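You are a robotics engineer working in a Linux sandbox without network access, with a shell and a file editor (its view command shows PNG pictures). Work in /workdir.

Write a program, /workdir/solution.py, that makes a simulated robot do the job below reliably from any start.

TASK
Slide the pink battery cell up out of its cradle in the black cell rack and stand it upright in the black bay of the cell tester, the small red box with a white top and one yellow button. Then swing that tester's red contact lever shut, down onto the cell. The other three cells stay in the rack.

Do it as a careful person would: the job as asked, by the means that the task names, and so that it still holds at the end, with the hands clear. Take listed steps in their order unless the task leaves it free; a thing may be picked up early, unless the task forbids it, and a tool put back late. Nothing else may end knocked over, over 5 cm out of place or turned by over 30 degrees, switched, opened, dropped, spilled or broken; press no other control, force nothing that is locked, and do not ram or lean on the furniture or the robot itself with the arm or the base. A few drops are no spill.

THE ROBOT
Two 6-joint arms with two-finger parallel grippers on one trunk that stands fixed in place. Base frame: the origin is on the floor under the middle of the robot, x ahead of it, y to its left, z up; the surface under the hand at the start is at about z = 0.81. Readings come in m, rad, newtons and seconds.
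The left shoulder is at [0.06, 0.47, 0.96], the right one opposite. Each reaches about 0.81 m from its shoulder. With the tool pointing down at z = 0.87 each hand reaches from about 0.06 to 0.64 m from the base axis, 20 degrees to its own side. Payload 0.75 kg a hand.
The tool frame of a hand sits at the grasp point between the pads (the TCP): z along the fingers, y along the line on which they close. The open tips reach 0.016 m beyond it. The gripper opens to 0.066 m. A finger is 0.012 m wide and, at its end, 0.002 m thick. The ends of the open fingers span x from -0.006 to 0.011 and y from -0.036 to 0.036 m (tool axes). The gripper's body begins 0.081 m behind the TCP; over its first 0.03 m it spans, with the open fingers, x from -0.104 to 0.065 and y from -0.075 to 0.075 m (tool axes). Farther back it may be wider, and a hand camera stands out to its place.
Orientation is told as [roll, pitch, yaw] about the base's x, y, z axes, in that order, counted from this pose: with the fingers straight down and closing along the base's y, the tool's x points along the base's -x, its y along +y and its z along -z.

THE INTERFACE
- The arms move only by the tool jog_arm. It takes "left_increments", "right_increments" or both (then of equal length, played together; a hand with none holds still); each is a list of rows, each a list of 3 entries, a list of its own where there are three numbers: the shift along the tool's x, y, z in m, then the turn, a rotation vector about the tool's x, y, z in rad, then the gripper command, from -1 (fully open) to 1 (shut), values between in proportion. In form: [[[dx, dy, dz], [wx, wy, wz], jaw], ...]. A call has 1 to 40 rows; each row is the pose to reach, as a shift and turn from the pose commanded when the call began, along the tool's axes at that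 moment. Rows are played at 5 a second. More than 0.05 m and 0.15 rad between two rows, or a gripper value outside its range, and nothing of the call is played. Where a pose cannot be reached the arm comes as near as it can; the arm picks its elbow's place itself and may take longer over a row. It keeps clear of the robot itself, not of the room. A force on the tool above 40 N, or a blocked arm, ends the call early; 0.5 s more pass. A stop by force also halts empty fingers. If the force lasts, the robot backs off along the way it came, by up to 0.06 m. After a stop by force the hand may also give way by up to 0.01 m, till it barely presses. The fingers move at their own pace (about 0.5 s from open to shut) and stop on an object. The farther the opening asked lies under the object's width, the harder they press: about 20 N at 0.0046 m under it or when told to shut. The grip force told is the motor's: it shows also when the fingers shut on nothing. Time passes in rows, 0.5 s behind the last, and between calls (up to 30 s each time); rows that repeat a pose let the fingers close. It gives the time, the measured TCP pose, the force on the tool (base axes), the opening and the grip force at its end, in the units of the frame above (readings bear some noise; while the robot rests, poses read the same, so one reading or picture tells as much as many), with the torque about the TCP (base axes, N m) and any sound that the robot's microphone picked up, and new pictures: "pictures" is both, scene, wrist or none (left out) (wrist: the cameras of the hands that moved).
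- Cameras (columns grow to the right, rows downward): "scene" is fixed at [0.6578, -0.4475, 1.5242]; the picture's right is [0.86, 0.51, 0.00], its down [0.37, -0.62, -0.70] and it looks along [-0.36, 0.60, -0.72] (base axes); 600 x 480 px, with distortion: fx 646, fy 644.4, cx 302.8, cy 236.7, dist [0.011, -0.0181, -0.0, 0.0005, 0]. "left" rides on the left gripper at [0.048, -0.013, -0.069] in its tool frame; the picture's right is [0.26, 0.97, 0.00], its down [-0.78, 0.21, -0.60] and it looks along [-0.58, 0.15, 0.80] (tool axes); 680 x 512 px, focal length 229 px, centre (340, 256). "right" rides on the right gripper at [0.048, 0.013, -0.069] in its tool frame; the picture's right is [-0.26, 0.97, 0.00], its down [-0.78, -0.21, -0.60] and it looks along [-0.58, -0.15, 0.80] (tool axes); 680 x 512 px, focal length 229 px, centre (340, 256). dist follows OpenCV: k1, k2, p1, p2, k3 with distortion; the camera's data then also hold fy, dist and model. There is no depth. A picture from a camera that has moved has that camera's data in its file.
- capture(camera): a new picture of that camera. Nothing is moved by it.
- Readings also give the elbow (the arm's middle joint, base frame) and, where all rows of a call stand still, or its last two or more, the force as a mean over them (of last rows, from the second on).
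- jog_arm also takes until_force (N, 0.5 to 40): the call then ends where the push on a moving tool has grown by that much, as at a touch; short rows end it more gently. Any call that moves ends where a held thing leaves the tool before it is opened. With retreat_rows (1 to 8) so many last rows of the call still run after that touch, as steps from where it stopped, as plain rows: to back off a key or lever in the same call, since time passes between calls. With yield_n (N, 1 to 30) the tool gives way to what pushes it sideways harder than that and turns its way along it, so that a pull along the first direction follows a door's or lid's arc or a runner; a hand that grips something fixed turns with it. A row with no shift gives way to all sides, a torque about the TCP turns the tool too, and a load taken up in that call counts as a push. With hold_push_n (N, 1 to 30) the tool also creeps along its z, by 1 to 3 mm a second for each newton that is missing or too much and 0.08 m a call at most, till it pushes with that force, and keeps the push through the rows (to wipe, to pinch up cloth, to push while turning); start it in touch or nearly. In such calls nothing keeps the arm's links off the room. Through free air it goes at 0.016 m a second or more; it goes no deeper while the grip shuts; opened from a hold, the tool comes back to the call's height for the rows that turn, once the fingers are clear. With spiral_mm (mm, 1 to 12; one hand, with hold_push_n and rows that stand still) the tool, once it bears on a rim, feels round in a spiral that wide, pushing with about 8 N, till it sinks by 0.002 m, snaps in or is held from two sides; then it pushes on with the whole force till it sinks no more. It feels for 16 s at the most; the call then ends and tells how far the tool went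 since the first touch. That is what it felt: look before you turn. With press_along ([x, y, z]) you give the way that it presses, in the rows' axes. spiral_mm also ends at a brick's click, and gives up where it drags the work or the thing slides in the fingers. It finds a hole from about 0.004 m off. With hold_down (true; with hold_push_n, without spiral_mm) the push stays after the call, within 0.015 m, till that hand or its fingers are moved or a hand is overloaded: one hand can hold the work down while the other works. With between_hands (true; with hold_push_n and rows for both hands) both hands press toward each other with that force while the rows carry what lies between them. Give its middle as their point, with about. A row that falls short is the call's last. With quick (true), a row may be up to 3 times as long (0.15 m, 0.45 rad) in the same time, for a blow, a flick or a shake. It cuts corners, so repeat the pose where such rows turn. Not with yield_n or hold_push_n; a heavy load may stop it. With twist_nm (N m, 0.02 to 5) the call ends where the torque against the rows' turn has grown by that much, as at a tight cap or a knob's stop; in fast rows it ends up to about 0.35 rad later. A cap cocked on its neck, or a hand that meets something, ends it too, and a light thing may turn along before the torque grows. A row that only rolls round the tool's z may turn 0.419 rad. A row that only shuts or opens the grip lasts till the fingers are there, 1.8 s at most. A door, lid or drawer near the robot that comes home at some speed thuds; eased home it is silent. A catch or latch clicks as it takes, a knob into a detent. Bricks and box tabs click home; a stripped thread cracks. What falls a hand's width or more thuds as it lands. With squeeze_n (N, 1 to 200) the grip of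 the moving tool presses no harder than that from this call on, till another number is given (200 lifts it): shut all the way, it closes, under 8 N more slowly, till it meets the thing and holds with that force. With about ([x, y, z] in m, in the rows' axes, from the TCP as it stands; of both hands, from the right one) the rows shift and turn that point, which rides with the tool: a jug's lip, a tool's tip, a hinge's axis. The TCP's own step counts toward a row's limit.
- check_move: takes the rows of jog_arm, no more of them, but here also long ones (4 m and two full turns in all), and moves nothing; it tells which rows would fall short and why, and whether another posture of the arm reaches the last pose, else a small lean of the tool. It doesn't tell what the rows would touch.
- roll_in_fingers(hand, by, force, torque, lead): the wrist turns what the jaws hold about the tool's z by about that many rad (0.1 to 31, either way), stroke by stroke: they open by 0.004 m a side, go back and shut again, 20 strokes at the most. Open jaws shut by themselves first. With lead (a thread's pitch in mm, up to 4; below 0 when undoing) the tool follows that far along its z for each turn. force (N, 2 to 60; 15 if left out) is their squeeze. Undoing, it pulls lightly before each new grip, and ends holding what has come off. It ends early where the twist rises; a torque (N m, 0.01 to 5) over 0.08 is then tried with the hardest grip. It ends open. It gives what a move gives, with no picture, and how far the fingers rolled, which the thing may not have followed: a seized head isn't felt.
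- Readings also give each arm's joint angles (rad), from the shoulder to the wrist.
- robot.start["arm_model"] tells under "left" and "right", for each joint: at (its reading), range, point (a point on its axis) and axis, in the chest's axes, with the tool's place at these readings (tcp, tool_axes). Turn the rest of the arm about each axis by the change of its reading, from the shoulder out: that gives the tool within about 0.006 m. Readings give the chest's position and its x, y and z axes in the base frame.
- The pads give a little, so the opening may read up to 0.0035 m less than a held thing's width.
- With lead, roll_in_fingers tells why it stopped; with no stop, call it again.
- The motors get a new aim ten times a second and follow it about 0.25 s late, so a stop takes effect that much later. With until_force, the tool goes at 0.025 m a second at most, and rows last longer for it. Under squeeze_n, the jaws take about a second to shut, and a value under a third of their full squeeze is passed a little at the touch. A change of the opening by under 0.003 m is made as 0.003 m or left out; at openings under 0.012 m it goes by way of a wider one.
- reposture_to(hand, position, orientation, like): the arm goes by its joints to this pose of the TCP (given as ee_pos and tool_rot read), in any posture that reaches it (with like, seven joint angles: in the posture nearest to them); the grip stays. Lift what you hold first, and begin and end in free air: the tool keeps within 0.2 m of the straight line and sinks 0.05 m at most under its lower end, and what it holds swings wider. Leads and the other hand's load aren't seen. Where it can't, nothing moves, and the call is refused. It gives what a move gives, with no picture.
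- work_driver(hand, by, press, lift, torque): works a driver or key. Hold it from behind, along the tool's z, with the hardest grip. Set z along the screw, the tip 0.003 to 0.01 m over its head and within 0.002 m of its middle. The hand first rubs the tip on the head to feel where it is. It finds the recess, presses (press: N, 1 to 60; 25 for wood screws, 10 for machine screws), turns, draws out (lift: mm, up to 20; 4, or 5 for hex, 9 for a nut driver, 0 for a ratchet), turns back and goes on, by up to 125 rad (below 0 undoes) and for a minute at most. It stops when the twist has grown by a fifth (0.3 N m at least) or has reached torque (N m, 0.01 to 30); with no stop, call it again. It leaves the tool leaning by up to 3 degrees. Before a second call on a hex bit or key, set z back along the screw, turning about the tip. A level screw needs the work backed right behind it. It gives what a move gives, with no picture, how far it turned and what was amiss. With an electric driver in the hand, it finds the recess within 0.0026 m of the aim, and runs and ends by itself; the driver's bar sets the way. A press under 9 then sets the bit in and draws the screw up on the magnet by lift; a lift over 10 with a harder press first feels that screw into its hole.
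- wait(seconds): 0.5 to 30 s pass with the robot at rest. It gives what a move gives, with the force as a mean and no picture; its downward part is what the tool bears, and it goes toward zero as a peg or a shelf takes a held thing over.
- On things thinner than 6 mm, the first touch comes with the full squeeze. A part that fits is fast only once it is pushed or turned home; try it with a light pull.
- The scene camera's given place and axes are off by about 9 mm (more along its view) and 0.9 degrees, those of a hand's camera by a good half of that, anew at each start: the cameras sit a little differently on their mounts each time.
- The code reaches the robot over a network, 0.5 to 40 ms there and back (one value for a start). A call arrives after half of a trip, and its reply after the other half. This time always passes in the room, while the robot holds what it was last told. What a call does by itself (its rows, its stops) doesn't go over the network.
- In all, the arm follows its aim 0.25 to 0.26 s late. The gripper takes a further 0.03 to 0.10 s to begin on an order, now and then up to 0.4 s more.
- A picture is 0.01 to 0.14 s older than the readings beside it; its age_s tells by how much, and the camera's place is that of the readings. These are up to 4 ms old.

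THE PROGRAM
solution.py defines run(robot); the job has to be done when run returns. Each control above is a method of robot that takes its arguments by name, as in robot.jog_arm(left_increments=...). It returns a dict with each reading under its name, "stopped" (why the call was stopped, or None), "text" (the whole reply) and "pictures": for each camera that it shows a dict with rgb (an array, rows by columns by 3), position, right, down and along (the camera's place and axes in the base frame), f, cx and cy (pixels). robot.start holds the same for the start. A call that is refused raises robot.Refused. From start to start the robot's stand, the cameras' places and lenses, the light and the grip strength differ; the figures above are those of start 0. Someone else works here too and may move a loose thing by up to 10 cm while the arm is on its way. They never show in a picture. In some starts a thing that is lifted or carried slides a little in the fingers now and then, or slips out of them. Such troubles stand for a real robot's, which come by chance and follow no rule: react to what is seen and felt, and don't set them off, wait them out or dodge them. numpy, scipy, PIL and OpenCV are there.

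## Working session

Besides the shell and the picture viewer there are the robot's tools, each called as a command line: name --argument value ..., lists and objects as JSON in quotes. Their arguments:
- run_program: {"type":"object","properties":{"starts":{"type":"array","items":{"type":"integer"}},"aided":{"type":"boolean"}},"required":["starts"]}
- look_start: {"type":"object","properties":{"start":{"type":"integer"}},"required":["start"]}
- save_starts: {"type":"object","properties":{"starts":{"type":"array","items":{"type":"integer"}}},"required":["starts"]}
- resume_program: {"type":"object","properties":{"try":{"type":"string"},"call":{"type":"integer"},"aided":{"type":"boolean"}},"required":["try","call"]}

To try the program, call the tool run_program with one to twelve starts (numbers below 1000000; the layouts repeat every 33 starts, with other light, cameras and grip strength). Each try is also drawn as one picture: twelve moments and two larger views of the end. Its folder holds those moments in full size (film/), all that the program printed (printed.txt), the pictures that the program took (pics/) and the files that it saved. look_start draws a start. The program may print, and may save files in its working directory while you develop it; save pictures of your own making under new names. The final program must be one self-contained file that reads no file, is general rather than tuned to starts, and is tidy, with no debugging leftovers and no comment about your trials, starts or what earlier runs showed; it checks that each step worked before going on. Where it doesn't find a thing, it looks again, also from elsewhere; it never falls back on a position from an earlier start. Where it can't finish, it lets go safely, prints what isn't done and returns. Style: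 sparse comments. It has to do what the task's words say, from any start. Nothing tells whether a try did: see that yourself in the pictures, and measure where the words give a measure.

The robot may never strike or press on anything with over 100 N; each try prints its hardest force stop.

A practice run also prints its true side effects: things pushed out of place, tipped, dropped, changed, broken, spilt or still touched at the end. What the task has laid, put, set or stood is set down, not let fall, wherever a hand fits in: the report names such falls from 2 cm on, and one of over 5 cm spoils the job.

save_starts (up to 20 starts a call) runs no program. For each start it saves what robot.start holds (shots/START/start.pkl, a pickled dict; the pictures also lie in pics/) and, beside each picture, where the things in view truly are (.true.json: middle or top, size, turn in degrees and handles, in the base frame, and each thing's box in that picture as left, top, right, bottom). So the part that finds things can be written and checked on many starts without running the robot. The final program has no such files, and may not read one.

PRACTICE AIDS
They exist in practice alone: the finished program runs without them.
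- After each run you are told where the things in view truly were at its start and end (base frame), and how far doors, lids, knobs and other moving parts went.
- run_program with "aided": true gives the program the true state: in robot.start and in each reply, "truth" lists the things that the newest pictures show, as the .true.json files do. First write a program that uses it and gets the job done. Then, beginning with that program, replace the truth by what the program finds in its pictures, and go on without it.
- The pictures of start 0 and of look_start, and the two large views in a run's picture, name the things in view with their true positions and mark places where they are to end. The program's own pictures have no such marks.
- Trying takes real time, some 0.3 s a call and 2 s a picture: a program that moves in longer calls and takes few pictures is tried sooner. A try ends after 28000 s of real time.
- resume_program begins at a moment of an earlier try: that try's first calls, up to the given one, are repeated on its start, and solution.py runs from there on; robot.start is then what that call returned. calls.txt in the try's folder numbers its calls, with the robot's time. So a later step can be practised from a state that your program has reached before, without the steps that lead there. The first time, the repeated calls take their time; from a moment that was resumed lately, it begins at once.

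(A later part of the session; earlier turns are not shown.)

View /tmp/s.png

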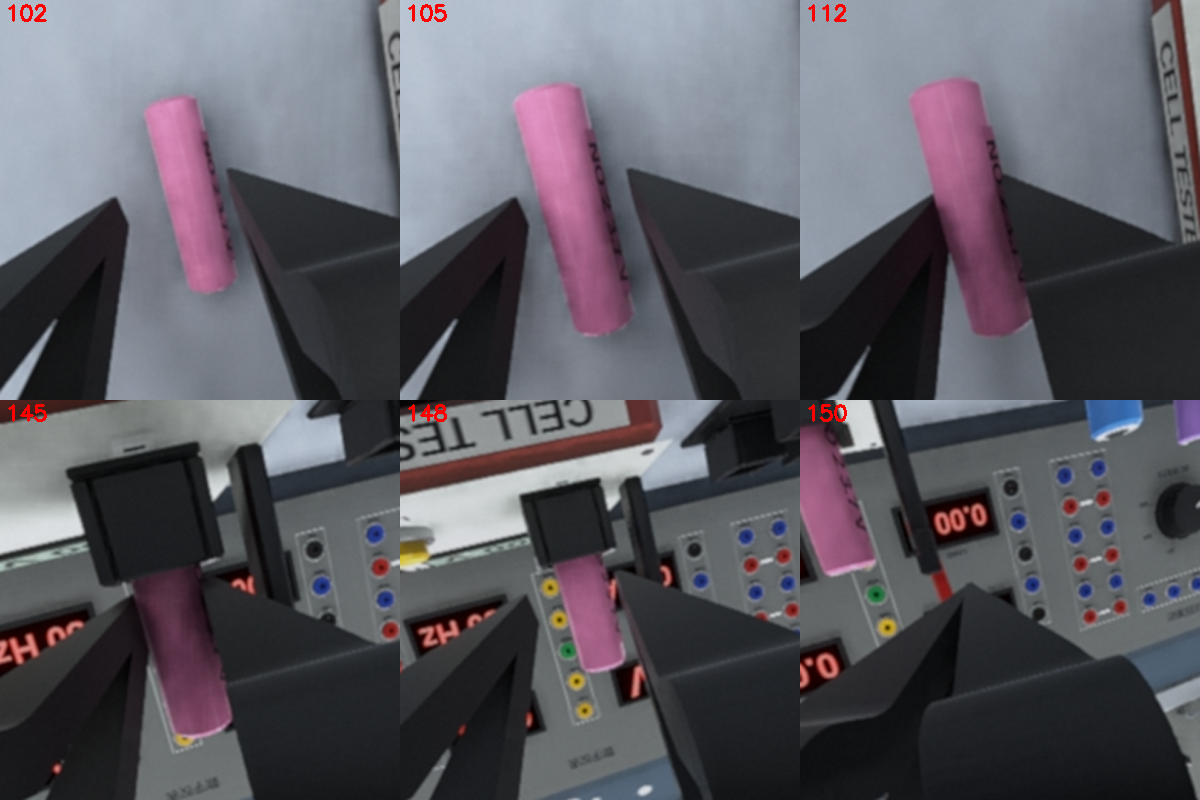

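run_program --starts '[2063,3106,4150,5193,6237,7280,8324,9367,10411,11454,12498,13541]'

```text
start 2063: the program ran to its end; ended at 78 s after 57 calls; force stops 0; side effects: none; picture: runs/027_start2063/film.png
truly, at the start (base frame, m): battery cell middle [0.522, 0.13, 0.849], turned -90.0 degrees; cell tester bay top [0.535, -0.022, 0.841], turned -90.0 degrees; cell tester bay contact lever middle [0.535, 0.009, 0.93], turned to 95.0 degrees (shut 0.0, open 95.0); cell tester test button middle [0.54, -0.082, 0.843], slid to -0.0 (shut 0.0, open 0.003); cell tester middle [0.57, -0.05, 0.862], turned -90.0 degrees; clamp meter middle [0.526, -0.317, 0.827], turned -168.0 degrees; battery cell middle [0.522, 0.084, 0.849], turned -90.0 degrees; second clamp meter jaw trigger middle [0.56, -0.361, 0.827], turned to -0.0 degrees (shut 0.0, open 28.0); second power console direct current switch middle [0.695, -0.24, 0.91], turned to -7.0 degrees (shut -7.0, open 7.0); cell rack middle [0.55, 0.13, 0.823], turned -90.0 degrees; battery cell middle [0.522, 0.176, 0.849], turned -90.0 degrees; second power console emergency stop button middle [0.67, 0.585, 0.89], slid to 0.0 (shut 0.0, open 0.008); second desk right drawer middle [0.482, -0.29, 0.691], slid to 0.0 (shut 0.0, open 0.32); second power console direct voltage knob middle [0.691, -0.34, 0.93], turned to 0.0 degrees (shut 0.0, open 240.0); battery cell middle [0.578, 0.176, 0.849], turned -90.0 degrees
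truly, at the end (base frame, m): battery cell middle [0.534, -0.022, 0.873], turned -89.0 degrees; cell tester bay top [0.535, -0.022, 0.841], turned -90.0 degrees; cell tester bay contact lever middle [0.535, -0.015, 0.911], turned to 0.8 degrees (shut 0.0, open 95.0); clamp meter second range knob middle [0.525, -0.315, 0.854], turned to 0.0 degrees (shut 0.0, open 150.0); clamp meter middle [0.526, -0.317, 0.827], turned -168.0 degrees; second clamp meter jaw trigger middle [0.56, -0.361, 0.827], turned to -0.0 degrees (shut 0.0, open 28.0); battery cell middle [0.522, 0.177, 0.849], turned -90.0 degrees; second power console direct voltage knob middle [0.691, -0.34, 0.93], turned to 0.0 degrees (shut 0.0, open 240.0); battery cell middle [0.578, 0.176, 0.849], turned -90.0 degrees; second power console voltage knob middle [0.691, 0.27, 0.925], turned to -0.0 degrees (shut 0.0, open 228.0); second desk right drawer middle [0.482, -0.29, 0.691], slid to 0.0 (shut 0.0, open 0.32); battery cell middle [0.522, 0.084, 0.849], turned -90.0 degrees; cell rack middle [0.55, 0.131, 0.823], turned -90.0 degrees; second power console direct current switch middle [0.695, -0.24, 0.91], turned to -7.0 degrees (shut -7.0, open 7.0); cell tester test button middle [0.54, -0.082, 0.843], slid to -0.0 (shut 0.0, open 0.003); second logic module first input switch middle [0.734, 0.382, 1.23], turned to -7.0 degrees (shut -7.0, open 7.0)
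truly, parts that move: cell tester bay contact lever turns from 0 (shut) to 95 (open) degrees: 95 at the start, 0.6 to 95 on the way, 0.8 at the end; cell tester test button slides from 0 (shut) to 3 (open) mm: -0 at the start, -0 to -0 on the way, -0 at the end; second clamp meter jaw trigger turns from 0 (shut) to 28 (open) degrees: -0 at the start, -0 to -0 on the way, -0 at the end; second power console direct current switch turns from -7 (shut) to 7 (open) degrees: -7 at the start, -7 to -7 on the way, -7 at the end; second power console emergency stop button slides from 0 (shut) to 8 (open) mm: 0 at the start, 0 to 0 on the way, 0 at the end; second desk right drawer slides from 0 (shut) to 320 (open) mm: 0 at the start, 0 to 0 on the way, 0 at the end; second power console direct voltage knob turns from 0 (shut) to 240 (open) degrees: 0 at the start, 0 to 0 on the way, 0 at the end; second desk left drawer slides from 0 (shut) to 320 (open) mm: 0 at the start, 0 to 0 on the way, 0 at the end
Done: the pink cell stands in the bay and the lever is shut.

start 3106: the program ran to its end; ended at 76 s after 62 calls; force stops 0; side effects: none; picture: runs/027_start3106/film.png
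truly, at the start (base frame, m): battery cell middle [0.522, 0.18, 0.849], turned -90.0 degrees; cell tester bay top [0.535, 0.028, 0.841], turned -90.0 degrees; cell tester bay contact lever middle [0.535, 0.059, 0.93], turned to 95.0 degrees (shut 0.0, open 95.0); battery cell middle [0.522, 0.226, 0.849], turned -90.0 degrees; battery cell middle [0.578, 0.226, 0.849], turned -90.0 degrees; battery cell middle [0.522, 0.134, 0.849], turned -90.0 degrees; cell rack middle [0.55, 0.18, 0.823], turned -90.0 degrees; second power console voltage knob middle [0.691, 0.32, 0.925], turned to -0.0 degrees (shut 0.0, open 228.0); clamp meter second range knob middle [0.525, -0.265, 0.854], turned to 0.0 degrees (shut 0.0, open 150.0); cell tester test button middle [0.54, -0.032, 0.843], slid to -0.0 (shut 0.0, open 0.003); clamp meter middle [0.526, -0.267, 0.827], turned -168.0 degrees; cell tester middle [0.57, 0.0, 0.862], turned -90.0 degrees; second clamp meter jaw trigger middle [0.56, -0.311, 0.827], turned to -0.0 degrees (shut 0.0, open 28.0); second desk left drawer middle [0.482, 0.36, 0.691], slid to 0.0 (shut 0.0, open 0.32); second power console start button middle [0.695, 0.512, 0.89], slid to -0.0 (shut 0.0, open 0.003); second power console direct current switch middle [0.695, -0.19, 0.91], turned to -7.0 degrees (shut -7.0, open 7.0)
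truly, at the end (base frame, m): battery cell middle [0.533, 0.027, 0.873], turned -81.0 degrees; cell tester bay top [0.534, 0.028, 0.841], turned -90.0 degrees; cell tester bay contact lever middle [0.534, 0.035, 0.911], turned to 0.8 degrees (shut 0.0, open 95.0); clamp meter second range knob middle [0.525, -0.265, 0.854], turned to 0.0 degrees (shut 0.0, open 150.0); battery cell middle [0.522, 0.226, 0.849], turned -90.0 degrees; clamp meter middle [0.526, -0.267, 0.827], turned -168.0 degrees; second clamp meter jaw trigger middle [0.56, -0.311, 0.827], turned to -0.0 degrees (shut 0.0, open 28.0); battery cell middle [0.578, 0.226, 0.849], turned -90.0 degrees; battery cell middle [0.522, 0.134, 0.849], turned -90.0 degrees; cell rack middle [0.55, 0.18, 0.823], turned -90.0 degrees; second power console voltage knob middle [0.691, 0.32, 0.925], turned to -0.0 degrees (shut 0.0, open 228.0); second power console direct voltage knob middle [0.691, -0.29, 0.93], turned to 0.0 degrees (shut 0.0, open 240.0); second desk right drawer middle [0.482, -0.24, 0.691], slid to 0.0 (shut 0.0, open 0.32); second power console start button middle [0.695, 0.512, 0.89], slid to -0.0 (shut 0.0, open 0.003)
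truly, parts that move: cell tester bay contact lever turns from 0 (shut) to 95 (open) degrees: 95 at the start, 0.8 to 95 on the way, 0.8 at the end; second power console voltage knob turns from 0 (shut) to 228 (open) degrees: -0 at the start, -0 to -0 on the way, -0 at the end; clamp meter second range knob turns from 0 (shut) to 150 (open) degrees: 0 at the start, 0 to 0 on the way, 0 at the end; cell tester test button slides from 0 (shut) to 3 (open) mm: -0 at the start, -0 to -0 on the way, -0 at the end; second clamp meter jaw trigger turns from 0 (shut) to 28 (open) degrees: -0 at the start, -0 to -0 on the way, -0 at the end; second desk left drawer slides from 0 (shut) to 320 (open) mm: 0 at the start, 0 to 0 on the way, 0 at the end; second power console start button slides from 0 (shut) to 3 (open) mm: -0 at the start, -0 to -0 on the way, -0 at the end; second power console direct current switch turns from -7 (shut) to 7 (open) degrees: -7 at the start, -7 to -7 on the way, -7 at the end
Done: the pink cell stands in the bay and the lever is shut.

start 4150: the program ran to its end; ended at 187 s after 201 calls; force stops 0; side effects: none; picture: runs/027_start4150/film.png
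truly, at the start (base frame, m): battery cell middle [0.522, 0.13, 0.849], turned -90.0 degrees; cell tester bay top [0.535, -0.022, 0.841], turned -90.0 degrees; cell tester bay contact lever middle [0.535, 0.009, 0.93], turned to 95.0 degrees (shut 0.0, open 95.0); battery cell middle [0.522, 0.176, 0.849], turned -90.0 degrees; cell tester test button middle [0.54, -0.082, 0.843], slid to -0.0 (shut 0.0, open 0.003); battery cell middle [0.522, 0.084, 0.849], turned -90.0 degrees; clamp meter second range knob middle [0.525, -0.315, 0.854], turned to 0.0 degrees (shut 0.0, open 150.0); clamp meter middle [0.526, -0.317, 0.827], turned -168.0 degrees; battery cell middle [0.578, 0.176, 0.849], turned -90.0 degrees; cell rack middle [0.55, 0.13, 0.823], turned -90.0 degrees; cell tester middle [0.57, -0.05, 0.862], turned -90.0 degrees; second clamp meter jaw trigger middle [0.56, -0.361, 0.827], turned to -0.0 degrees (shut 0.0, open 28.0); second power console direct current switch middle [0.695, -0.24, 0.91], turned to -7.0 degrees (shut -7.0, open 7.0); second power console voltage knob middle [0.691, 0.27, 0.925], turned to -0.0 degrees (shut 0.0, open 228.0); second desk right drawer middle [0.482, -0.29, 0.691], slid to 0.0 (shut 0.0, open 0.32); second desk left drawer middle [0.482, 0.31, 0.691], slid to 0.0 (shut 0.0, open 0.32)
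truly, at the end (base frame, m): battery cell middle [0.534, -0.022, 0.873], turned -84.0 degrees; cell tester bay top [0.535, -0.022, 0.841], turned -90.0 degrees; cell tester bay contact lever middle [0.535, -0.015, 0.91], turned to 0.7 degrees (shut 0.0, open 95.0); clamp meter second range knob middle [0.525, -0.315, 0.854], turned to 0.0 degrees (shut 0.0, open 150.0); clamp meter middle [0.526, -0.317, 0.827], turned -168.0 degrees; second clamp meter jaw trigger middle [0.56, -0.361, 0.827], turned to -0.0 degrees (shut 0.0, open 28.0); battery cell middle [0.522, 0.177, 0.849], turned -90.0 degrees; second power console direct voltage knob middle [0.691, -0.34, 0.93], turned to 0.0 degrees (shut 0.0, open 240.0); battery cell middle [0.578, 0.177, 0.849], turned -90.0 degrees; second power console voltage knob middle [0.691, 0.27, 0.925], turned to -0.0 degrees (shut 0.0, open 228.0); second desk right drawer middle [0.482, -0.29, 0.691], slid to 0.0 (shut 0.0, open 0.32); second desk left drawer middle [0.482, 0.31, 0.691], slid to 0.0 (shut 0.0, open 0.32); battery cell middle [0.521, 0.085, 0.849], turned -90.0 degrees; cell rack middle [0.549, 0.131, 0.823], turned -90.0 degrees; second power console start button middle [0.695, 0.462, 0.89], slid to -0.0 (shut 0.0, open 0.003); second power console direct current switch middle [0.695, -0.24, 0.91], turned to -7.0 degrees (shut -7.0, open 7.0)
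truly, parts that move: cell tester bay contact lever turns from 0 (shut) to 95 (open) degrees: 95 at the start, 0.7 to 95 on the way, 0.7 at the end; cell tester test button slides from 0 (shut) to 3 (open) mm: -0 at the start, -0 to -0 on the way, -0 at the end; clamp meter second range knob turns from 0 (shut) to 150 (open) degrees: 0 at the start, 0 to 0 on the way, 0 at the end; second clamp meter jaw trigger turns from 0 (shut) to 28 (open) degrees: -0 at the start, -0 to -0 on the way, -0 at the end; second power console direct current switch turns from -7 (shut) to 7 (open) degrees: -7 at the start, -7 to -7 on the way, -7 at the end; second power console voltage knob turns from 0 (shut) to 228 (open) degrees: -0 at the start, -0 to -0 on the way, -0 at the end; second desk right drawer slides from 0 (shut) to 320 (open) mm: 0 at the start, 0 to 0 on the way, 0 at the end; second desk left drawer slides from 0 (shut) to 320 (open) mm: 0 at the start, 0 to 0 on the way, 0 at the end
Trying again: the cell did not go into the bay.
Done: the pink cell stands in the bay and the lever is shut.

start 5193: the program ran to its end; ended at 84 s after 60 calls; force stops 0; side effects: none; picture: runs/027_start5193/film.png
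truly, at the start (base frame, m): battery cell middle [0.522, 0.08, 0.849], turned -90.0 degrees; cell tester bay top [0.535, -0.072, 0.841], turned -90.0 degrees; cell tester bay contact lever middle [0.535, -0.041, 0.93], turned to 95.0 degrees (shut 0.0, open 95.0); cell tester test button middle [0.54, -0.132, 0.843], slid to -0.0 (shut 0.0, open 0.003); second power console emergency stop button middle [0.67, 0.535, 0.89], slid to 0.0 (shut 0.0, open 0.008); battery cell middle [0.522, 0.034, 0.849], turned -90.0 degrees; cell tester middle [0.57, -0.1, 0.862], turned -90.0 degrees; clamp meter middle [0.526, -0.367, 0.827], turned -168.0 degrees; battery cell middle [0.522, 0.126, 0.849], turned -90.0 degrees; second power console stop button middle [0.695, 0.47, 0.89], slid to -0.0 (shut 0.0, open 0.003)
truly, at the end (base frame, m): battery cell middle [0.536, -0.072, 0.873], turned -98.0 degrees; cell tester bay top [0.535, -0.072, 0.841], turned -90.0 degrees; cell tester bay contact lever middle [0.535, -0.065, 0.91], turned to 0.6 degrees (shut 0.0, open 95.0); clamp meter second range knob middle [0.525, -0.365, 0.854], turned to 0.0 degrees (shut 0.0, open 150.0); clamp meter middle [0.526, -0.367, 0.827], turned -168.0 degrees; second clamp meter jaw trigger middle [0.56, -0.411, 0.827], turned to -0.0 degrees (shut 0.0, open 28.0); battery cell middle [0.521, 0.125, 0.849], turned -90.0 degrees; second power console direct voltage knob middle [0.691, -0.39, 0.93], turned to 0.0 degrees (shut 0.0, open 240.0); cell tester test button middle [0.54, -0.132, 0.843], slid to -0.0 (shut 0.0, open 0.003); second desk right drawer middle [0.482, -0.34, 0.691], slid to 0.0 (shut 0.0, open 0.32); second power console start button middle [0.695, 0.412, 0.89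], slid to -0.0 (shut 0.0, open 0.003); second power console direct current switch middle [0.695, -0.29, 0.91], turned to -7.0 degrees (shut -7.0, open 7.0); second power console emergency stop button middle [0.67, 0.535, 0.89], slid to 0.0 (shut 0.0, open 0.008); battery cell middle [0.577, 0.125, 0.849], turned -90.0 degrees; second power console stop button middle [0.695, 0.47, 0.89], slid to -0.0 (shut 0.0, open 0.003); second power console voltage knob middle [0.691, 0.22, 0.925], turned to -0.0 degrees (shut 0.0, open 228.0)
truly, parts that move: cell tester bay contact lever turns from 0 (shut) to 95 (open) degrees: 95 at the start, 0.5 to 95 on the way, 0.6 at the end; cell tester test button slides from 0 (shut) to 3 (open) mm: -0 at the start, -0 to -0 on the way, -0 at the end; second power console emergency stop button slides from 0 (shut) to 8 (open) mm: 0 at the start, 0 to 0 on the way, 0 at the end; second power console stop button slides from 0 (shut) to 3 (open) mm: -0 at the start, -0 to -0 on the way, -0 at the end; second clamp meter jaw trigger turns from 0 (shut) to 28 (open) degrees: -0 at the start, -0 to -0 on the way, -0 at the end; second power console direct voltage knob turns from 0 (shut) to 240 (open) degrees: 0 at the start, 0 to 0 on the way, 0 at the end; second desk right drawer slides from 0 (shut) to 320 (open) mm: 0 at the start, 0 to 0 on the way, 0 at the end; second power console direct current switch turns from -7 (shut) to 7 (open) degrees: -7 at the start, -7 to -7 on the way, -7 at the end
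Done: the pink cell stands in the bay and the lever is shut.

start 6237: the program ran to its end; ended at 67 s after 54 calls; force stops 0; side effects: none; picture: runs/027_start6237/film.png
truly, at the start (base frame, m): battery cell middle [0.522, 0.08, 0.849], turned -90.0 degrees; cell tester bay top [0.535, -0.072, 0.841], turned -90.0 degrees; cell tester bay contact lever middle [0.535, -0.041, 0.93], turned to 95.0 degrees (shut 0.0, open 95.0); cell tester test button middle [0.54, -0.132, 0.843], slid to -0.0 (shut 0.0, open 0.003); battery cell middle [0.522, 0.034, 0.849], turned -90.0 degrees; cell tester middle [0.57, -0.1, 0.862], turned -90.0 degrees; clamp meter middle [0.526, -0.367, 0.827], turned -168.0 degrees; clamp meter second range knob middle [0.525, -0.365, 0.854], turned to 0.0 degrees (shut 0.0, open 150.0); battery cell middle [0.522, 0.126, 0.849], turned -90.0 degrees; cell rack middle [0.55, 0.08, 0.823], turned -90.0 degrees; second power console emergency stop button middle [0.67, 0.535, 0.89], slid to 0.0 (shut 0.0, open 0.008); battery cell middle [0.578, 0.126, 0.849], turned -90.0 degrees; second power console direct current switch middle [0.695, -0.29, 0.91], turned to -7.0 degrees (shut -7.0, open 7.0); second clamp meter jaw trigger middle [0.56, -0.411, 0.827], turned to -0.0 degrees (shut 0.0, open 28.0); second desk right drawer middle [0.482, -0.34, 0.691], slid to 0.0 (shut 0.0, open 0.32)
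truly, at the end (base frame, m): battery cell middle [0.534, -0.072, 0.873], turned -96.0 degrees; cell tester bay top [0.535, -0.072, 0.841], turned -90.0 degrees; cell tester bay contact lever middle [0.535, -0.065, 0.91], turned to 0.7 degrees (shut 0.0, open 95.0); clamp meter second range knob middle [0.525, -0.365, 0.854], turned to 0.0 degrees (shut 0.0, open 150.0); clamp meter middle [0.526, -0.367, 0.827], turned -168.0 degrees; second clamp meter jaw trigger middle [0.56, -0.411, 0.827], turned to -0.0 degrees (shut 0.0, open 28.0); second power console emergency stop button middle [0.67, 0.535, 0.89], slid to 0.0 (shut 0.0, open 0.008); second power console direct voltage knob middle [0.691, -0.39, 0.93], turned to 0.0 degrees (shut 0.0, open 240.0); cell tester test button middle [0.54, -0.132, 0.843], slid to -0.0 (shut 0.0, open 0.003); second power console direct current switch middle [0.695, -0.29, 0.91], turned to -7.0 degrees (shut -7.0, open 7.0); second desk right drawer middle [0.482, -0.34, 0.691], slid to 0.0 (shut 0.0, open 0.32); second milliammeter input switch middle [0.734, -0.419, 1.245], turned to -7.0 degrees (shut -7.0, open 7.0)
truly, parts that move: cell tester bay contact lever turns from 0 (shut) to 95 (open) degrees: 95 at the start, 0.6 to 95 on the way, 0.7 at the end; cell tester test button slides from 0 (shut) to 3 (open) mm: -0 at the start, -0 to -0 on the way, -0 at the end; clamp meter second range knob turns from 0 (shut) to 150 (open) degrees: 0 at the start, 0 to 0 on the way, 0 at the end; second power console emergency stop button slides from 0 (shut) to 8 (open) mm: 0 at the start, 0 to 0 on the way, 0 at the end; second power console direct current switch turns from -7 (shut) to 7 (open) degrees: -7 at the start,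 -7 to -7 on the way, -7 at the end; second clamp meter jaw trigger turns from 0 (shut) to 28 (open) degrees: -0 at the start, -0 to -0 on the way, -0 at the end; second desk right drawer slides from 0 (shut) to 320 (open) mm: 0 at the start, 0 to 0 on the way, 0 at the end; second power console voltage knob turns from 0 (shut) to 228 (open) degrees: -0 at the start, -0 to -0 on the way, -0 at the end
Done: the pink cell stands in the bay and the lever is shut.

start 7280: the program ran to its end; ended at 72 s after 58 calls; force stops 0; side effects: none; picture: runs/027_start7280/film.png
truly, at the start (base frame, m): battery cell middle [0.522, 0.13, 0.849], turned -90.0 degrees; cell tester bay top [0.535, -0.022, 0.841], turned -90.0 degrees; cell tester bay contact lever middle [0.535, 0.009, 0.93], turned to 95.0 degrees (shut 0.0, open 95.0); battery cell middle [0.522, 0.176, 0.849], turned -90.0 degrees; battery cell middle [0.522, 0.084, 0.849], turned -90.0 degrees; cell rack middle [0.55, 0.13, 0.823], turned -90.0 degrees; battery cell middle [0.578, 0.176, 0.849], turned -90.0 degrees; cell tester test button middle [0.54, -0.082, 0.843], slid to -0.0 (shut 0.0, open 0.003); cell tester middle [0.57, -0.05, 0.862], turned -90.0 degrees; clamp meter second range knob middle [0.525, -0.315, 0.854], turned to 0.0 degrees (shut 0.0, open 150.0); clamp meter middle [0.526, -0.317, 0.827], turned -168.0 degrees; second power console voltage knob middle [0.691, 0.27, 0.925], turned to -0.0 degrees (shut 0.0, open 228.0); second desk left drawer middle [0.482, 0.31, 0.691], slid to 0.0 (shut 0.0, open 0.32)
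truly, at the end (base frame, m): battery cell middle [0.534, -0.021, 0.873], turned -94.0 degrees; cell tester bay top [0.535, -0.022, 0.841], turned -90.0 degrees; cell tester bay contact lever middle [0.535, -0.015, 0.911], turned to 0.8 degrees (shut 0.0, open 95.0); clamp meter second range knob middle [0.525, -0.315, 0.854], turned to 0.0 degrees (shut 0.0, open 150.0); clamp meter middle [0.526, -0.317, 0.827], turned -168.0 degrees; second clamp meter jaw trigger middle [0.56, -0.361, 0.827], turned to -0.0 degrees (shut 0.0, open 28.0); battery cell middle [0.522, 0.176, 0.849], turned -90.0 degrees; second power console direct voltage knob middle [0.691, -0.34, 0.93], turned to 0.0 degrees (shut 0.0, open 240.0); battery cell middle [0.578, 0.176, 0.849], turned -90.0 degrees; second power console voltage knob middle [0.691, 0.27, 0.925], turned to -0.0 degrees (shut 0.0, open 228.0); second desk right drawer middle [0.482, -0.29, 0.691], slid to 0.0 (shut 0.0, open 0.32); battery cell middle [0.522, 0.084, 0.849], turned -90.0 degrees; cell rack middle [0.55, 0.13, 0.823], turned -90.0 degrees; second power console start button middle [0.695, 0.462, 0.89], slid to -0.0 (shut 0.0, open 0.003); second power console direct current switch middle [0.695, -0.24, 0.91], turned to -7.0 degrees (shut -7.0, open 7.0); cell tester test button middle [0.54, -0.082, 0.843], slid to -0.0 (shut 0.0, open 0.003)
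truly, parts that move: cell tester bay contact lever turns from 0 (shut) to 95 (open) degrees: 95 at the start, 0.5 to 95 on the way, 0.8 at the end; cell tester test button slides from 0 (shut) to 3 (open) mm: -0 at the start, -0 to -0 on the way, -0 at the end; clamp meter second range knob turns from 0 (shut) to 150 (open) degrees: 0 at the start, 0 to 0 on the way, 0 at the end; second power console voltage knob turns from 0 (shut) to 228 (open) degrees: -0 at the start, -0 to -0 on the way, -0 at the end; second desk left drawer slides from 0 (shut) to 320 (open) mm: 0 at the start, 0 to 0 on the way, 0 at the end; second clamp meter jaw trigger turns from 0 (shut) to 28 (open) degrees: -0 at the start, -0 to -0 on the way, -0 at the end; second power console direct voltage knob turns from 0 (shut) to 240 (open) degrees: 0 at the start, 0 to 0 on the way, 0 at the end; second desk right drawer slides from 0 (shut) to 320 (open) mm: 0 at the start, 0 to 0 on the way, 0 at the end
Done: the pink cell stands in the bay and the lever is shut.

start 8324: the program ran to its end; ended at 76 s after 59 calls; force stops 0; side effects: none; picture: runs/027_start8324/film.png
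truly, at the start (base frame, m): battery cell middle [0.522, 0.13, 0.849], turned -90.0 degrees; cell tester bay top [0.535, -0.022, 0.841], turned -90.0 degrees; cell tester bay contact lever middle [0.535, 0.009, 0.93], turned to 95.0 degrees (shut 0.0, open 95.0); battery cell middle [0.522, 0.176, 0.849], turned -90.0 degrees; battery cell middle [0.522, 0.084, 0.849], turned -90.0 degrees; cell tester test button middle [0.54, -0.082, 0.843], slid to -0.0 (shut 0.0, open 0.003); battery cell middle [0.578, 0.176, 0.849], turned -90.0 degrees; cell rack middle [0.55, 0.13, 0.823], turned -90.0 degrees; cell tester middle [0.57, -0.05, 0.862], turned -90.0 degrees; clamp meter middle [0.526, -0.317, 0.827], turned -168.0 degrees; second power console voltage knob middle [0.691, 0.27, 0.925], turned to -0.0 degrees (shut 0.0, open 228.0); second desk left drawer middle [0.482, 0.31, 0.691], slid to 0.0 (shut 0.0, open 0.32)
truly, at the end (base frame, m): battery cell middle [0.536, -0.021, 0.873], turned -94.0 degrees; cell tester bay top [0.535, -0.021, 0.841], turned -90.0 degrees; cell tester bay contact lever middle [0.535, -0.014, 0.911], turned to 0.9 degrees (shut 0.0, open 95.0); clamp meter second range knob middle [0.525, -0.315, 0.854], turned to 0.0 degrees (shut 0.0, open 150.0); clamp meter middle [0.526, -0.317, 0.827], turned -168.0 degrees; second clamp meter jaw trigger middle [0.56, -0.361, 0.827], turned to -0.0 degrees (shut 0.0, open 28.0); battery cell middle [0.522, 0.176, 0.849], turned -90.0 degrees; battery cell middle [0.578, 0.176, 0.849], turned -90.0 degrees; second power console direct voltage knob middle [0.691, -0.34, 0.93], turned to 0.0 degrees (shut 0.0, open 240.0); second power console voltage knob middle [0.691, 0.27, 0.925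], turned to -0.0 degrees (shut 0.0, open 228.0); battery cell middle [0.522, 0.084, 0.849], turned -90.0 degrees; second desk right drawer middle [0.482, -0.29, 0.691], slid to 0.0 (shut 0.0, open 0.32); cell rack middle [0.55, 0.13, 0.823], turned -90.0 degrees; second power console direct current switch middle [0.695, -0.24, 0.91], turned to -7.0 degrees (shut -7.0, open 7.0); cell tester test button middle [0.54, -0.081, 0.843], slid to -0.0 (shut 0.0, open 0.003)
truly, parts that move: cell tester bay contact lever turns from 0 (shut) to 95 (open) degrees: 95 at the start, 0.6 to 95 on the way, 0.9 at the end; cell tester test button slides from 0 (shut) to 3 (open) mm: -0 at the start, -0 to -0 on the way, -0 at the end; second power console voltage knob turns from 0 (shut) to 228 (open) degrees: -0 at the start, -0 to -0 on the way, -0 at the end; second desk left drawer slides from 0 (shut) to 320 (open) mm: 0 at the start, 0 to 0 on the way, 0 at the end; second clamp meter jaw trigger turns from 0 (shut) to 28 (open) degrees: -0 at the start, -0 to -0 on the way, -0 at the end; second power console direct voltage knob turns from 0 (shut) to 240 (open) degrees: 0 at the start, 0 to 0 on the way, 0 at the end; second desk right drawer slides from 0 (shut) to 320 (open) mm: 0 at the start, 0 to 0 on the way, 0 at the end; second power console direct current switch turns from -7 (shut) to 7 (open) degrees: -7 at the start, -7 to -7 on the way, -7 at the end
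Done: the pink cell stands in the bay and the lever is shut.

start 9367: the program ran to its end; ended at 69 s after 52 calls; force stops 0; side effects: none; picture: runs/027_start9367/film.png
truly, at the start (base frame, m): battery cell middle [0.522, 0.13, 0.849], turned -90.0 degrees; cell tester bay top [0.535, -0.022, 0.841], turned -90.0 degrees; cell tester bay contact lever middle [0.535, 0.009, 0.93], turned to 95.0 degrees (shut 0.0, open 95.0); cell tester test button middle [0.54, -0.082, 0.843], slid to -0.0 (shut 0.0, open 0.003); cell tester middle [0.57, -0.05, 0.862], turned -90.0 degrees; clamp meter second range knob middle [0.525, -0.315, 0.854], turned to 0.0 degrees (shut 0.0, open 150.0); clamp meter middle [0.526, -0.317, 0.827], turned -168.0 degrees; battery cell middle [0.522, 0.084, 0.849], turned -90.0 degrees; battery cell middle [0.522, 0.176, 0.849], turned -90.0 degrees; second clamp meter jaw trigger middle [0.56, -0.361, 0.827], turned to -0.0 degrees (shut 0.0, open 28.0); cell rack middle [0.55, 0.13, 0.823], turned -90.0 degrees; battery cell middle [0.578, 0.176, 0.849], turned -90.0 degrees; second power console direct current switch middle [0.695, -0.24, 0.91], turned to -7.0 degrees (shut -7.0, open 7.0); second desk right drawer middle [0.482, -0.29, 0.691], slid to 0.0 (shut 0.0, open 0.32); second power console direct voltage knob middle [0.691, -0.34, 0.93], turned to 0.0 degrees (shut 0.0, open 240.0)
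truly, at the end (base frame, m): battery cell middle [0.535, -0.022, 0.873], turned -93.0 degrees; cell tester bay top [0.535, -0.022, 0.841], turned -90.0 degrees; cell tester bay contact lever middle [0.535, -0.015, 0.91], turned to 0.7 degrees (shut 0.0, open 95.0); clamp meter second range knob middle [0.525, -0.315, 0.854], turned to 0.0 degrees (shut 0.0, open 150.0); clamp meter middle [0.526, -0.317, 0.827], turned -168.0 degrees; second clamp meter jaw trigger middle [0.56, -0.361, 0.827], turned to -0.0 degrees (shut 0.0, open 28.0); battery cell middle [0.522, 0.176, 0.849], turned -90.0 degrees; battery cell middle [0.578, 0.176, 0.849], turned -90.0 degrees; second power console direct voltage knob middle [0.691, -0.34, 0.93], turned to 0.0 degrees (shut 0.0, open 240.0); second power console voltage knob middle [0.691, 0.27, 0.925], turned to -0.0 degrees (shut 0.0, open 228.0); battery cell middle [0.522, 0.084, 0.849], turned -90.0 degrees; second desk right drawer middle [0.482, -0.29, 0.691], slid to 0.0 (shut 0.0, open 0.32); cell rack middle [0.55, 0.13, 0.823], turned -90.0 degrees; second power console direct current switch middle [0.695, -0.24, 0.91], turned to -7.0 degrees (shut -7.0, open 7.0); cell tester test button middle [0.54, -0.082, 0.843], slid to -0.0 (shut 0.0, open 0.003); second logic module first input switch middle [0.734, 0.382, 1.23], turned to -7.0 degrees (shut -7.0, open 7.0)
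truly, parts that move: cell tester bay contact lever turns from 0 (shut) to 95 (open) degrees: 95 at the start, 0.6 to 95 on the way, 0.7 at the end; cell tester test button slides from 0 (shut) to 3 (open) mm: -0 at the start, -0 to -0 on the way, -0 at the end; clamp meter second range knob turns from 0 (shut) to 150 (open) degrees: 0 at the start, 0 to 0 on the way, 0 at the end; second clamp meter jaw trigger turns from 0 (shut) to 28 (open) degrees: -0 at the start, -0 to -0 on the way, -0 at the end; second power console direct current switch turns from -7 (shut) to 7 (open) degrees: -7 at the start, -7 to -7 on the way, -7 at the end; second desk right drawer slides from 0 (shut) to 320 (open) mm: 0 at the start, 0 to 0 on the way, 0 at the end; second power console direct voltage knob turns from 0 (shut) to 240 (open) degrees: 0 at the start, 0 to 0 on the way, 0 at the end; second power console voltage knob turns from 0 (shut) to 228 (open) degrees: -0 at the start, -0 to -0 on the way, -0 at the end
Done: the pink cell stands in the bay and the lever is shut.

start 10411: the program ran to its end; ended at 71 s after 54 calls; force stops 0; side effects: none; picture: runs/027_start10411/film.png
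truly, at the start (base frame, m): battery cell middle [0.522, 0.18, 0.849], turned -90.0 degrees; cell tester bay top [0.535, 0.028, 0.841], turned -90.0 degrees; cell tester bay contact lever middle [0.535, 0.059, 0.93], turned to 95.0 degrees (shut 0.0, open 95.0); battery cell middle [0.522, 0.226, 0.849], turned -90.0 degrees; battery cell middle [0.522, 0.134, 0.849], turned -90.0 degrees; cell tester test button middle [0.54, -0.032, 0.843], slid to -0.0 (shut 0.0, open 0.003); clamp meter second range knob middle [0.525, -0.265, 0.854], turned to 0.0 degrees (shut 0.0, open 150.0); clamp meter middle [0.526, -0.267, 0.827], turned -168.0 degrees; battery cell middle [0.578, 0.226, 0.849], turned -90.0 degrees; cell rack middle [0.55, 0.18, 0.823], turned -90.0 degrees; cell tester middle [0.57, 0.0, 0.862], turned -90.0 degrees; second clamp meter jaw trigger middle [0.56, -0.311, 0.827], turned to -0.0 degrees (shut 0.0, open 28.0)
truly, at the end (base frame, m): battery cell middle [0.535, 0.027, 0.873], turned -85.0 degrees; cell tester bay top [0.535, 0.028, 0.841], turned -90.0 degrees; cell tester bay contact lever middle [0.535, 0.035, 0.91], turned to 0.7 degrees (shut 0.0, open 95.0); clamp meter second range knob middle [0.525, -0.265, 0.854], turned to 0.0 degrees (shut 0.0, open 150.0); battery cell middle [0.522, 0.226, 0.849], turned -90.0 degrees; clamp meter middle [0.526, -0.267, 0.827], turned -168.0 degrees; second clamp meter jaw trigger middle [0.56, -0.311, 0.827], turned to -0.0 degrees (shut 0.0, open 28.0); battery cell middle [0.578, 0.226, 0.849], turned -90.0 degrees; battery cell middle [0.522, 0.134, 0.849], turned -90.0 degrees; cell rack middle [0.55, 0.18, 0.823], turned -90.0 degrees; second power console voltage knob middle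 [0.691, 0.32, 0.925], turned to -0.0 degrees (shut 0.0, open 228.0); second power console direct voltage knob middle [0.691, -0.29, 0.93], turned to 0.0 degrees (shut 0.0, open 240.0); second desk right drawer middle [0.482, -0.24, 0.691], slid to 0.0 (shut 0.0, open 0.32)
truly, parts that move: cell tester bay contact lever turns from 0 (shut) to 95 (open) degrees: 95 at the start, 0.6 to 95 on the way, 0.7 at the end; cell tester test button slides from 0 (shut) to 3 (open) mm: -0 at the start, -0 to -0 on the way, -0 at the end; clamp meter second range knob turns from 0 (shut) to 150 (open) degrees: 0 at the start, 0 to 0 on the way, 0 at the end; second clamp meter jaw trigger turns from 0 (shut) to 28 (open) degrees: -0 at the start, -0 to -0 on the way, -0 at the end; second power console direct voltage knob turns from 0 (shut) to 240 (open) degrees: 0 at the start, 0 to 0 on the way, 0 at the end; second desk right drawer slides from 0 (shut) to 320 (open) mm: 0 at the start, 0 to 0 on the way, 0 at the end; second power console voltage knob turns from 0 (shut) to 228 (open) degrees: -0 at the start, -0 to -0 on the way, -0 at the end; second desk left drawer slides from 0 (shut) to 320 (open) mm: 0 at the start, 0 to 0 on the way, 0 at the end
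Done: the pink cell stands in the bay and the lever is shut.

start 11454: the program ran to its end; ended at 72 s after 55 calls; force stops 0; side effects: none; picture: runs/027_start11454/film.png
truly, at the start (base frame, m): battery cell middle [0.522, 0.08, 0.849], turned -90.0 degrees; cell tester bay top [0.535, -0.072, 0.841], turned -90.0 degrees; cell tester bay contact lever middle [0.535, -0.041, 0.93], turned to 95.0 degrees (shut 0.0, open 95.0); battery cell middle [0.522, 0.126, 0.849], turned -90.0 degrees; battery cell middle [0.522, 0.034, 0.849], turned -90.0 degrees; battery cell middle [0.578, 0.126, 0.849], turned -90.0 degrees; cell rack middle [0.55, 0.08, 0.823], turned -90.0 degrees; cell tester test button middle [0.54, -0.132, 0.843], slid to -0.0 (shut 0.0, open 0.003); second power console voltage knob middle [0.691, 0.22, 0.925], turned to -0.0 degrees (shut 0.0, open 228.0); second desk left drawer middle [0.482, 0.26, 0.691], slid to 0.0 (shut 0.0, open 0.32); cell tester middle [0.57, -0.1, 0.862], turned -90.0 degrees; clamp meter middle [0.526, -0.367, 0.827], turned -168.0 degrees
truly, at the end (base frame, m): battery cell middle [0.534, -0.071, 0.873], turned -91.0 degrees; cell tester bay top [0.535, -0.072, 0.841], turned -90.0 degrees; cell tester bay contact lever middle [0.535, -0.065, 0.91], turned to 0.7 degrees (shut 0.0, open 95.0); clamp meter second range knob middle [0.525, -0.365, 0.854], turned to 0.0 degrees (shut 0.0, open 150.0); clamp meter middle [0.526, -0.367, 0.827], turned -168.0 degrees; second clamp meter jaw trigger middle [0.56, -0.411, 0.827], turned to -0.0 degrees (shut 0.0, open 28.0); battery cell middle [0.521, 0.125, 0.849], turned -90.0 degrees; second power console direct voltage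 knob middle [0.691, -0.39, 0.93], turned to 0.0 degrees (shut 0.0, open 240.0); cell tester test button middle [0.54, -0.132, 0.843], slid to -0.0 (shut 0.0, open 0.003); second power console start button middle [0.695, 0.412, 0.89], slid to -0.0 (shut 0.0, open 0.003); second desk right drawer middle [0.482, -0.34, 0.691], slid to 0.0 (shut 0.0, open 0.32); second power console emergency stop button middle [0.67, 0.535, 0.89], slid to 0.0 (shut 0.0, open 0.008); second power console stop button middle [0.695, 0.47, 0.89], slid to -0.0 (shut 0.0, open 0.003); battery cell middle [0.577, 0.125, 0.849], turned -90.0 degrees; second power console voltage knob middle [0.691, 0.22, 0.925], turned to -0.0 degrees (shut 0.0, open 228.0); second desk left drawer middle [0.482, 0.26, 0.691], slid to 0.0 (shut 0.0, open 0.32)
truly, parts that move: cell tester bay contact lever turns from 0 (shut) to 95 (open) degrees: 95 at the start, 0.6 to 95 on the way, 0.7 at the end; cell tester test button slides from 0 (shut) to 3 (open) mm: -0 at the start, -0 to -0 on the way, -0 at the end; second power console voltage knob turns from 0 (shut) to 228 (open) degrees: -0 at the start, -0 to -0 on the way, -0 at the end; second desk left drawer slides from 0 (shut) to 320 (open) mm: 0 at the start, 0 to 0 on the way, 0 at the end; second power console start button slides from 0 (shut) to 3 (open) mm: -0 at the start, -0 to -0 on the way, -0 at the end; second power console emergency stop button slides from 0 (shut) to 8 (open) mm: 0 at the start, 0 to 0 on the way, 0 at the end; second power console stop button slides from 0 (shut) to 3 (open) mm: -0 at the start, -0 to -0 on the way, -0 at the end; second power console direct current switch turns from -7 (shut) to 7 (open) degrees: -7 at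 the start, -7 to -7 on the way, -7 at the end
Done: the pink cell stands in the bay and the lever is shut.

start 12498: the program ran to its end; ended at 73 s after 58 calls; force stops 0; side effects: none; picture: runs/027_start12498/film.png
truly, at the start (base frame, m): battery cell middle [0.522, 0.13, 0.849], turned -90.0 degrees; cell tester bay top [0.535, -0.022, 0.841], turned -90.0 degrees; cell tester bay contact lever middle [0.535, 0.009, 0.93], turned to 95.0 degrees (shut 0.0, open 95.0); battery cell middle [0.522, 0.176, 0.849], turned -90.0 degrees; battery cell middle [0.522, 0.084, 0.849], turned -90.0 degrees; cell tester test button middle [0.54, -0.082, 0.843], slid to -0.0 (shut 0.0, open 0.003); clamp meter second range knob middle [0.525, -0.315, 0.854], turned to 0.0 degrees (shut 0.0, open 150.0); battery cell middle [0.578, 0.176, 0.849], turned -90.0 degrees; cell rack middle [0.55, 0.13, 0.823], turned -90.0 degrees; clamp meter middle [0.526, -0.317, 0.827], turned -168.0 degrees; cell tester middle [0.57, -0.05, 0.862], turned -90.0 degrees; second clamp meter jaw trigger middle [0.56, -0.361, 0.827], turned to -0.0 degrees (shut 0.0, open 28.0); second power console voltage knob middle [0.691, 0.27, 0.925], turned to -0.0 degrees (shut 0.0, open 228.0); second power console direct current switch middle [0.695, -0.24, 0.91], turned to -7.0 degrees (shut -7.0, open 7.0); second power console direct voltage knob middle [0.691, -0.34, 0.93], turned to 0.0 degrees (shut 0.0, open 240.0); second desk left drawer middle [0.482, 0.31, 0.691], slid to 0.0 (shut 0.0, open 0.32)
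truly, at the end (base frame, m): battery cell middle [0.536, -0.021, 0.873], turned -96.0 degrees; cell tester bay top [0.535, -0.021, 0.841], turned -90.0 degrees; cell tester bay contact lever middle [0.535, -0.014, 0.911], turned to 0.9 degrees (shut 0.0, open 95.0); clamp meter second range knob middle [0.525, -0.315, 0.854], turned to 0.0 degrees (shut 0.0, open 150.0); clamp meter middle [0.526, -0.317, 0.827], turned -168.0 degrees; second clamp meter jaw trigger middle [0.56, -0.361, 0.827], turned to -0.0 degrees (shut 0.0, open 28.0); battery cell middle [0.522, 0.177, 0.849], turned -90.0 degrees; second power console direct voltage knob middle [0.691, -0.34, 0.93], turned to 0.0 degrees (shut 0.0, open 240.0); battery cell middle [0.578, 0.177, 0.849], turned -90.0 degrees; second power console voltage knob middle [0.691, 0.27, 0.925], turned to -0.0 degrees (shut 0.0, open 228.0); battery cell middle [0.522, 0.085, 0.849], turned -90.0 degrees; second desk right drawer middle [0.482, -0.29, 0.691], slid to 0.0 (shut 0.0, open 0.32); cell rack middle [0.55, 0.131, 0.823], turned -90.0 degrees; second power console start button middle [0.695, 0.462, 0.89], slid to -0.0 (shut 0.0, open 0.003); second power console direct current switch middle [0.695, -0.24, 0.91], turned to -7.0 degrees (shut -7.0, open 7.0); cell tester test button middle [0.54, -0.081, 0.843], slid to -0.0 (shut 0.0, open 0.003)
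truly, parts that move: cell tester bay contact lever turns from 0 (shut) to 95 (open) degrees: 95 at the start, 0.7 to 95 on the way, 0.9 at the end; cell tester test button slides from 0 (shut) to 3 (open) mm: -0 at the start, -0 to -0 on the way, -0 at the end; clamp meter second range knob turns from 0 (shut) to 150 (open) degrees: 0 at the start, 0 to 0 on the way, 0 at the end; second clamp meter jaw trigger turns from 0 (shut) to 28 (open) degrees: -0 at the start, -0 to -0 on the way, -0 at the end; second power console voltage knob turns from 0 (shut) to 228 (open) degrees: -0 at the start, -0 to -0 on the way, -0 at the end; second power console direct current switch turns from -7 (shut) to 7 (open) degrees: -7 at the start, -7 to -7 on the way, -7 at the end; second power console direct voltage knob turns from 0 (shut) to 240 (open) degrees: 0 at the start, 0 to 0 on the way, 0 at the end; second desk left drawer slides from 0 (shut) to 320 (open) mm: 0 at the start, 0 to 0 on the way, 0 at the end
Done: the pink cell stands in the bay and the lever is shut.

start 13541: the program ran to its end; ended at 71 s after 54 calls; force stops 0; side effects: none; picture: runs/027_start13541/film.png
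truly, at the start (base frame, m): battery cell middle [0.522, 0.13, 0.849], turned -90.0 degrees; cell tester bay top [0.535, -0.022, 0.841], turned -90.0 degrees; cell tester bay contact lever middle [0.535, 0.009, 0.93], turned to 95.0 degrees (shut 0.0, open 95.0); battery cell middle [0.522, 0.176, 0.849], turned -90.0 degrees; battery cell middle [0.522, 0.084, 0.849], turned -90.0 degrees; battery cell middle [0.578, 0.176, 0.849], turned -90.0 degrees; cell rack middle [0.55, 0.13, 0.823], turned -90.0 degrees; cell tester test button middle [0.54, -0.082, 0.843], slid to -0.0 (shut 0.0, open 0.003); cell tester middle [0.57, -0.05, 0.862], turned -90.0 degrees; second power console voltage knob middle [0.691, 0.27, 0.925], turned to -0.0 degrees (shut 0.0, open 228.0); clamp meter second range knob middle [0.525, -0.315, 0.854], turned to 0.0 degrees (shut 0.0, open 150.0); clamp meter middle [0.526, -0.317, 0.827], turned -168.0 degrees; second desk left drawer middle [0.482, 0.31, 0.691], slid to 0.0 (shut 0.0, open 0.32)
truly, at the end (base frame, m): battery cell middle [0.536, -0.023, 0.873], turned -90.0 degrees; cell tester bay top [0.536, -0.022, 0.841], turned -90.0 degrees; cell tester bay contact lever middle [0.536, -0.015, 0.91], turned to 0.6 degrees (shut 0.0, open 95.0); clamp meter second range knob middle [0.525, -0.315, 0.854], turned to 0.0 degrees (shut 0.0, open 150.0); clamp meter middle [0.526, -0.317, 0.827], turned -168.0 degrees; second clamp meter jaw trigger middle [0.56, -0.361, 0.827], turned to -0.0 degrees (shut 0.0, open 28.0); battery cell middle [0.522, 0.176, 0.849], turned -90.0 degrees; second power console direct voltage knob middle [0.691, -0.34, 0.93], turned to 0.0 degrees (shut 0.0, open 240.0); battery cell middle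 [0.578, 0.176, 0.849], turned -90.0 degrees; second power console voltage knob middle [0.691, 0.27, 0.925], turned to -0.0 degrees (shut 0.0, open 228.0); second desk right drawer middle [0.482, -0.29, 0.691], slid to 0.0 (shut 0.0, open 0.32); battery cell middle [0.522, 0.084, 0.849], turned -90.0 degrees; cell rack middle [0.55, 0.13, 0.823], turned -90.0 degrees; second power console direct current switch middle [0.695, -0.24, 0.91], turned to -7.0 degrees (shut -7.0, open 7.0); cell tester test button middle [0.541, -0.082, 0.843], slid to -0.0 (shut 0.0, open 0.003); second logic module first input switch middle [0.734, 0.382, 1.23], turned to -7.0 degrees (shut -7.0, open 7.0)
truly, parts that move: cell tester bay contact lever turns from 0 (shut) to 95 (open) degrees: 95 at the start, 0.6 to 95 on the way, 0.6 at the end; cell tester test button slides from 0 (shut) to 3 (open) mm: -0 at the start, -0 to -0 on the way, -0 at the end; second power console voltage knob turns from 0 (shut) to 228 (open) degrees: -0 at the start, -0 to -0 on the way, -0 at the end; clamp meter second range knob turns from 0 (shut) to 150 (open) degrees: 0 at the start, 0 to 0 on the way, 0 at the end; second desk left drawer slides from 0 (shut) to 320 (open) mm: 0 at the start, 0 to 0 on the way, 0 at the end; second clamp meter jaw trigger turns from 0 (shut) to 28 (open) degrees: -0 at the start, -0 to -0 on the way, -0 at the end; second power console direct voltage knob turns from 0 (shut) to 240 (open) degrees: 0 at the start, 0 to 0 on the way, 0 at the end; second desk right drawer slides from 0 (shut) to 320 (open) mm: 0 at the start, 0 to 0 on the way, 0 at the end
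Done: the pink cell stands in the bay and the lever is shut.
```

```bash
cd /workdir; ls runs/027_start4150/pics | grep png | tr '\n' ' '; python3 - <<'E'
import glob,cv2,numpy as np,os
fs=sorted(f for f in glob.glob('runs/027_start4150/pics/*.png') if 'scene' not in f)
fs=fs[6:26]
ims=[]
for f in fs:
    im=cv2.imread(f)[70:350,200:480]
    im=cv2.resize(im,(280,280),interpolation=cv2.INTER_CUBIC); cv2.putText(im,os.path.basename(f)[:-4],(5,20),0,.6,(0,0,255),2); ims.append(im)
while len(ims)%5: ims.append(ims[0]*0)
cv2.imwrite('/tmp/s.png',np.vstack([np.hstack(ims[i:i+5]) for i in range(0,len(ims),5)]))
E
```

```text
000_left.png 000_right.png 000_scene.png 001_left.png 002_right.png 003_scene.png 007_left.png 010_left.png 012_left.png 014_left.png 019_left.png 022_left.png 024_left.png 032_left.png 044_left.png 049_left.png 068_left.png 090_left.png 105_left.png 109_left.png 138_left.png 141_left.png 150_left.png 168_left.png 179_left.png 183_left.png 185_left.png 187_left.png 195_left.png 212_left.png 216_left.png 218_left.png 224_left.png 
```

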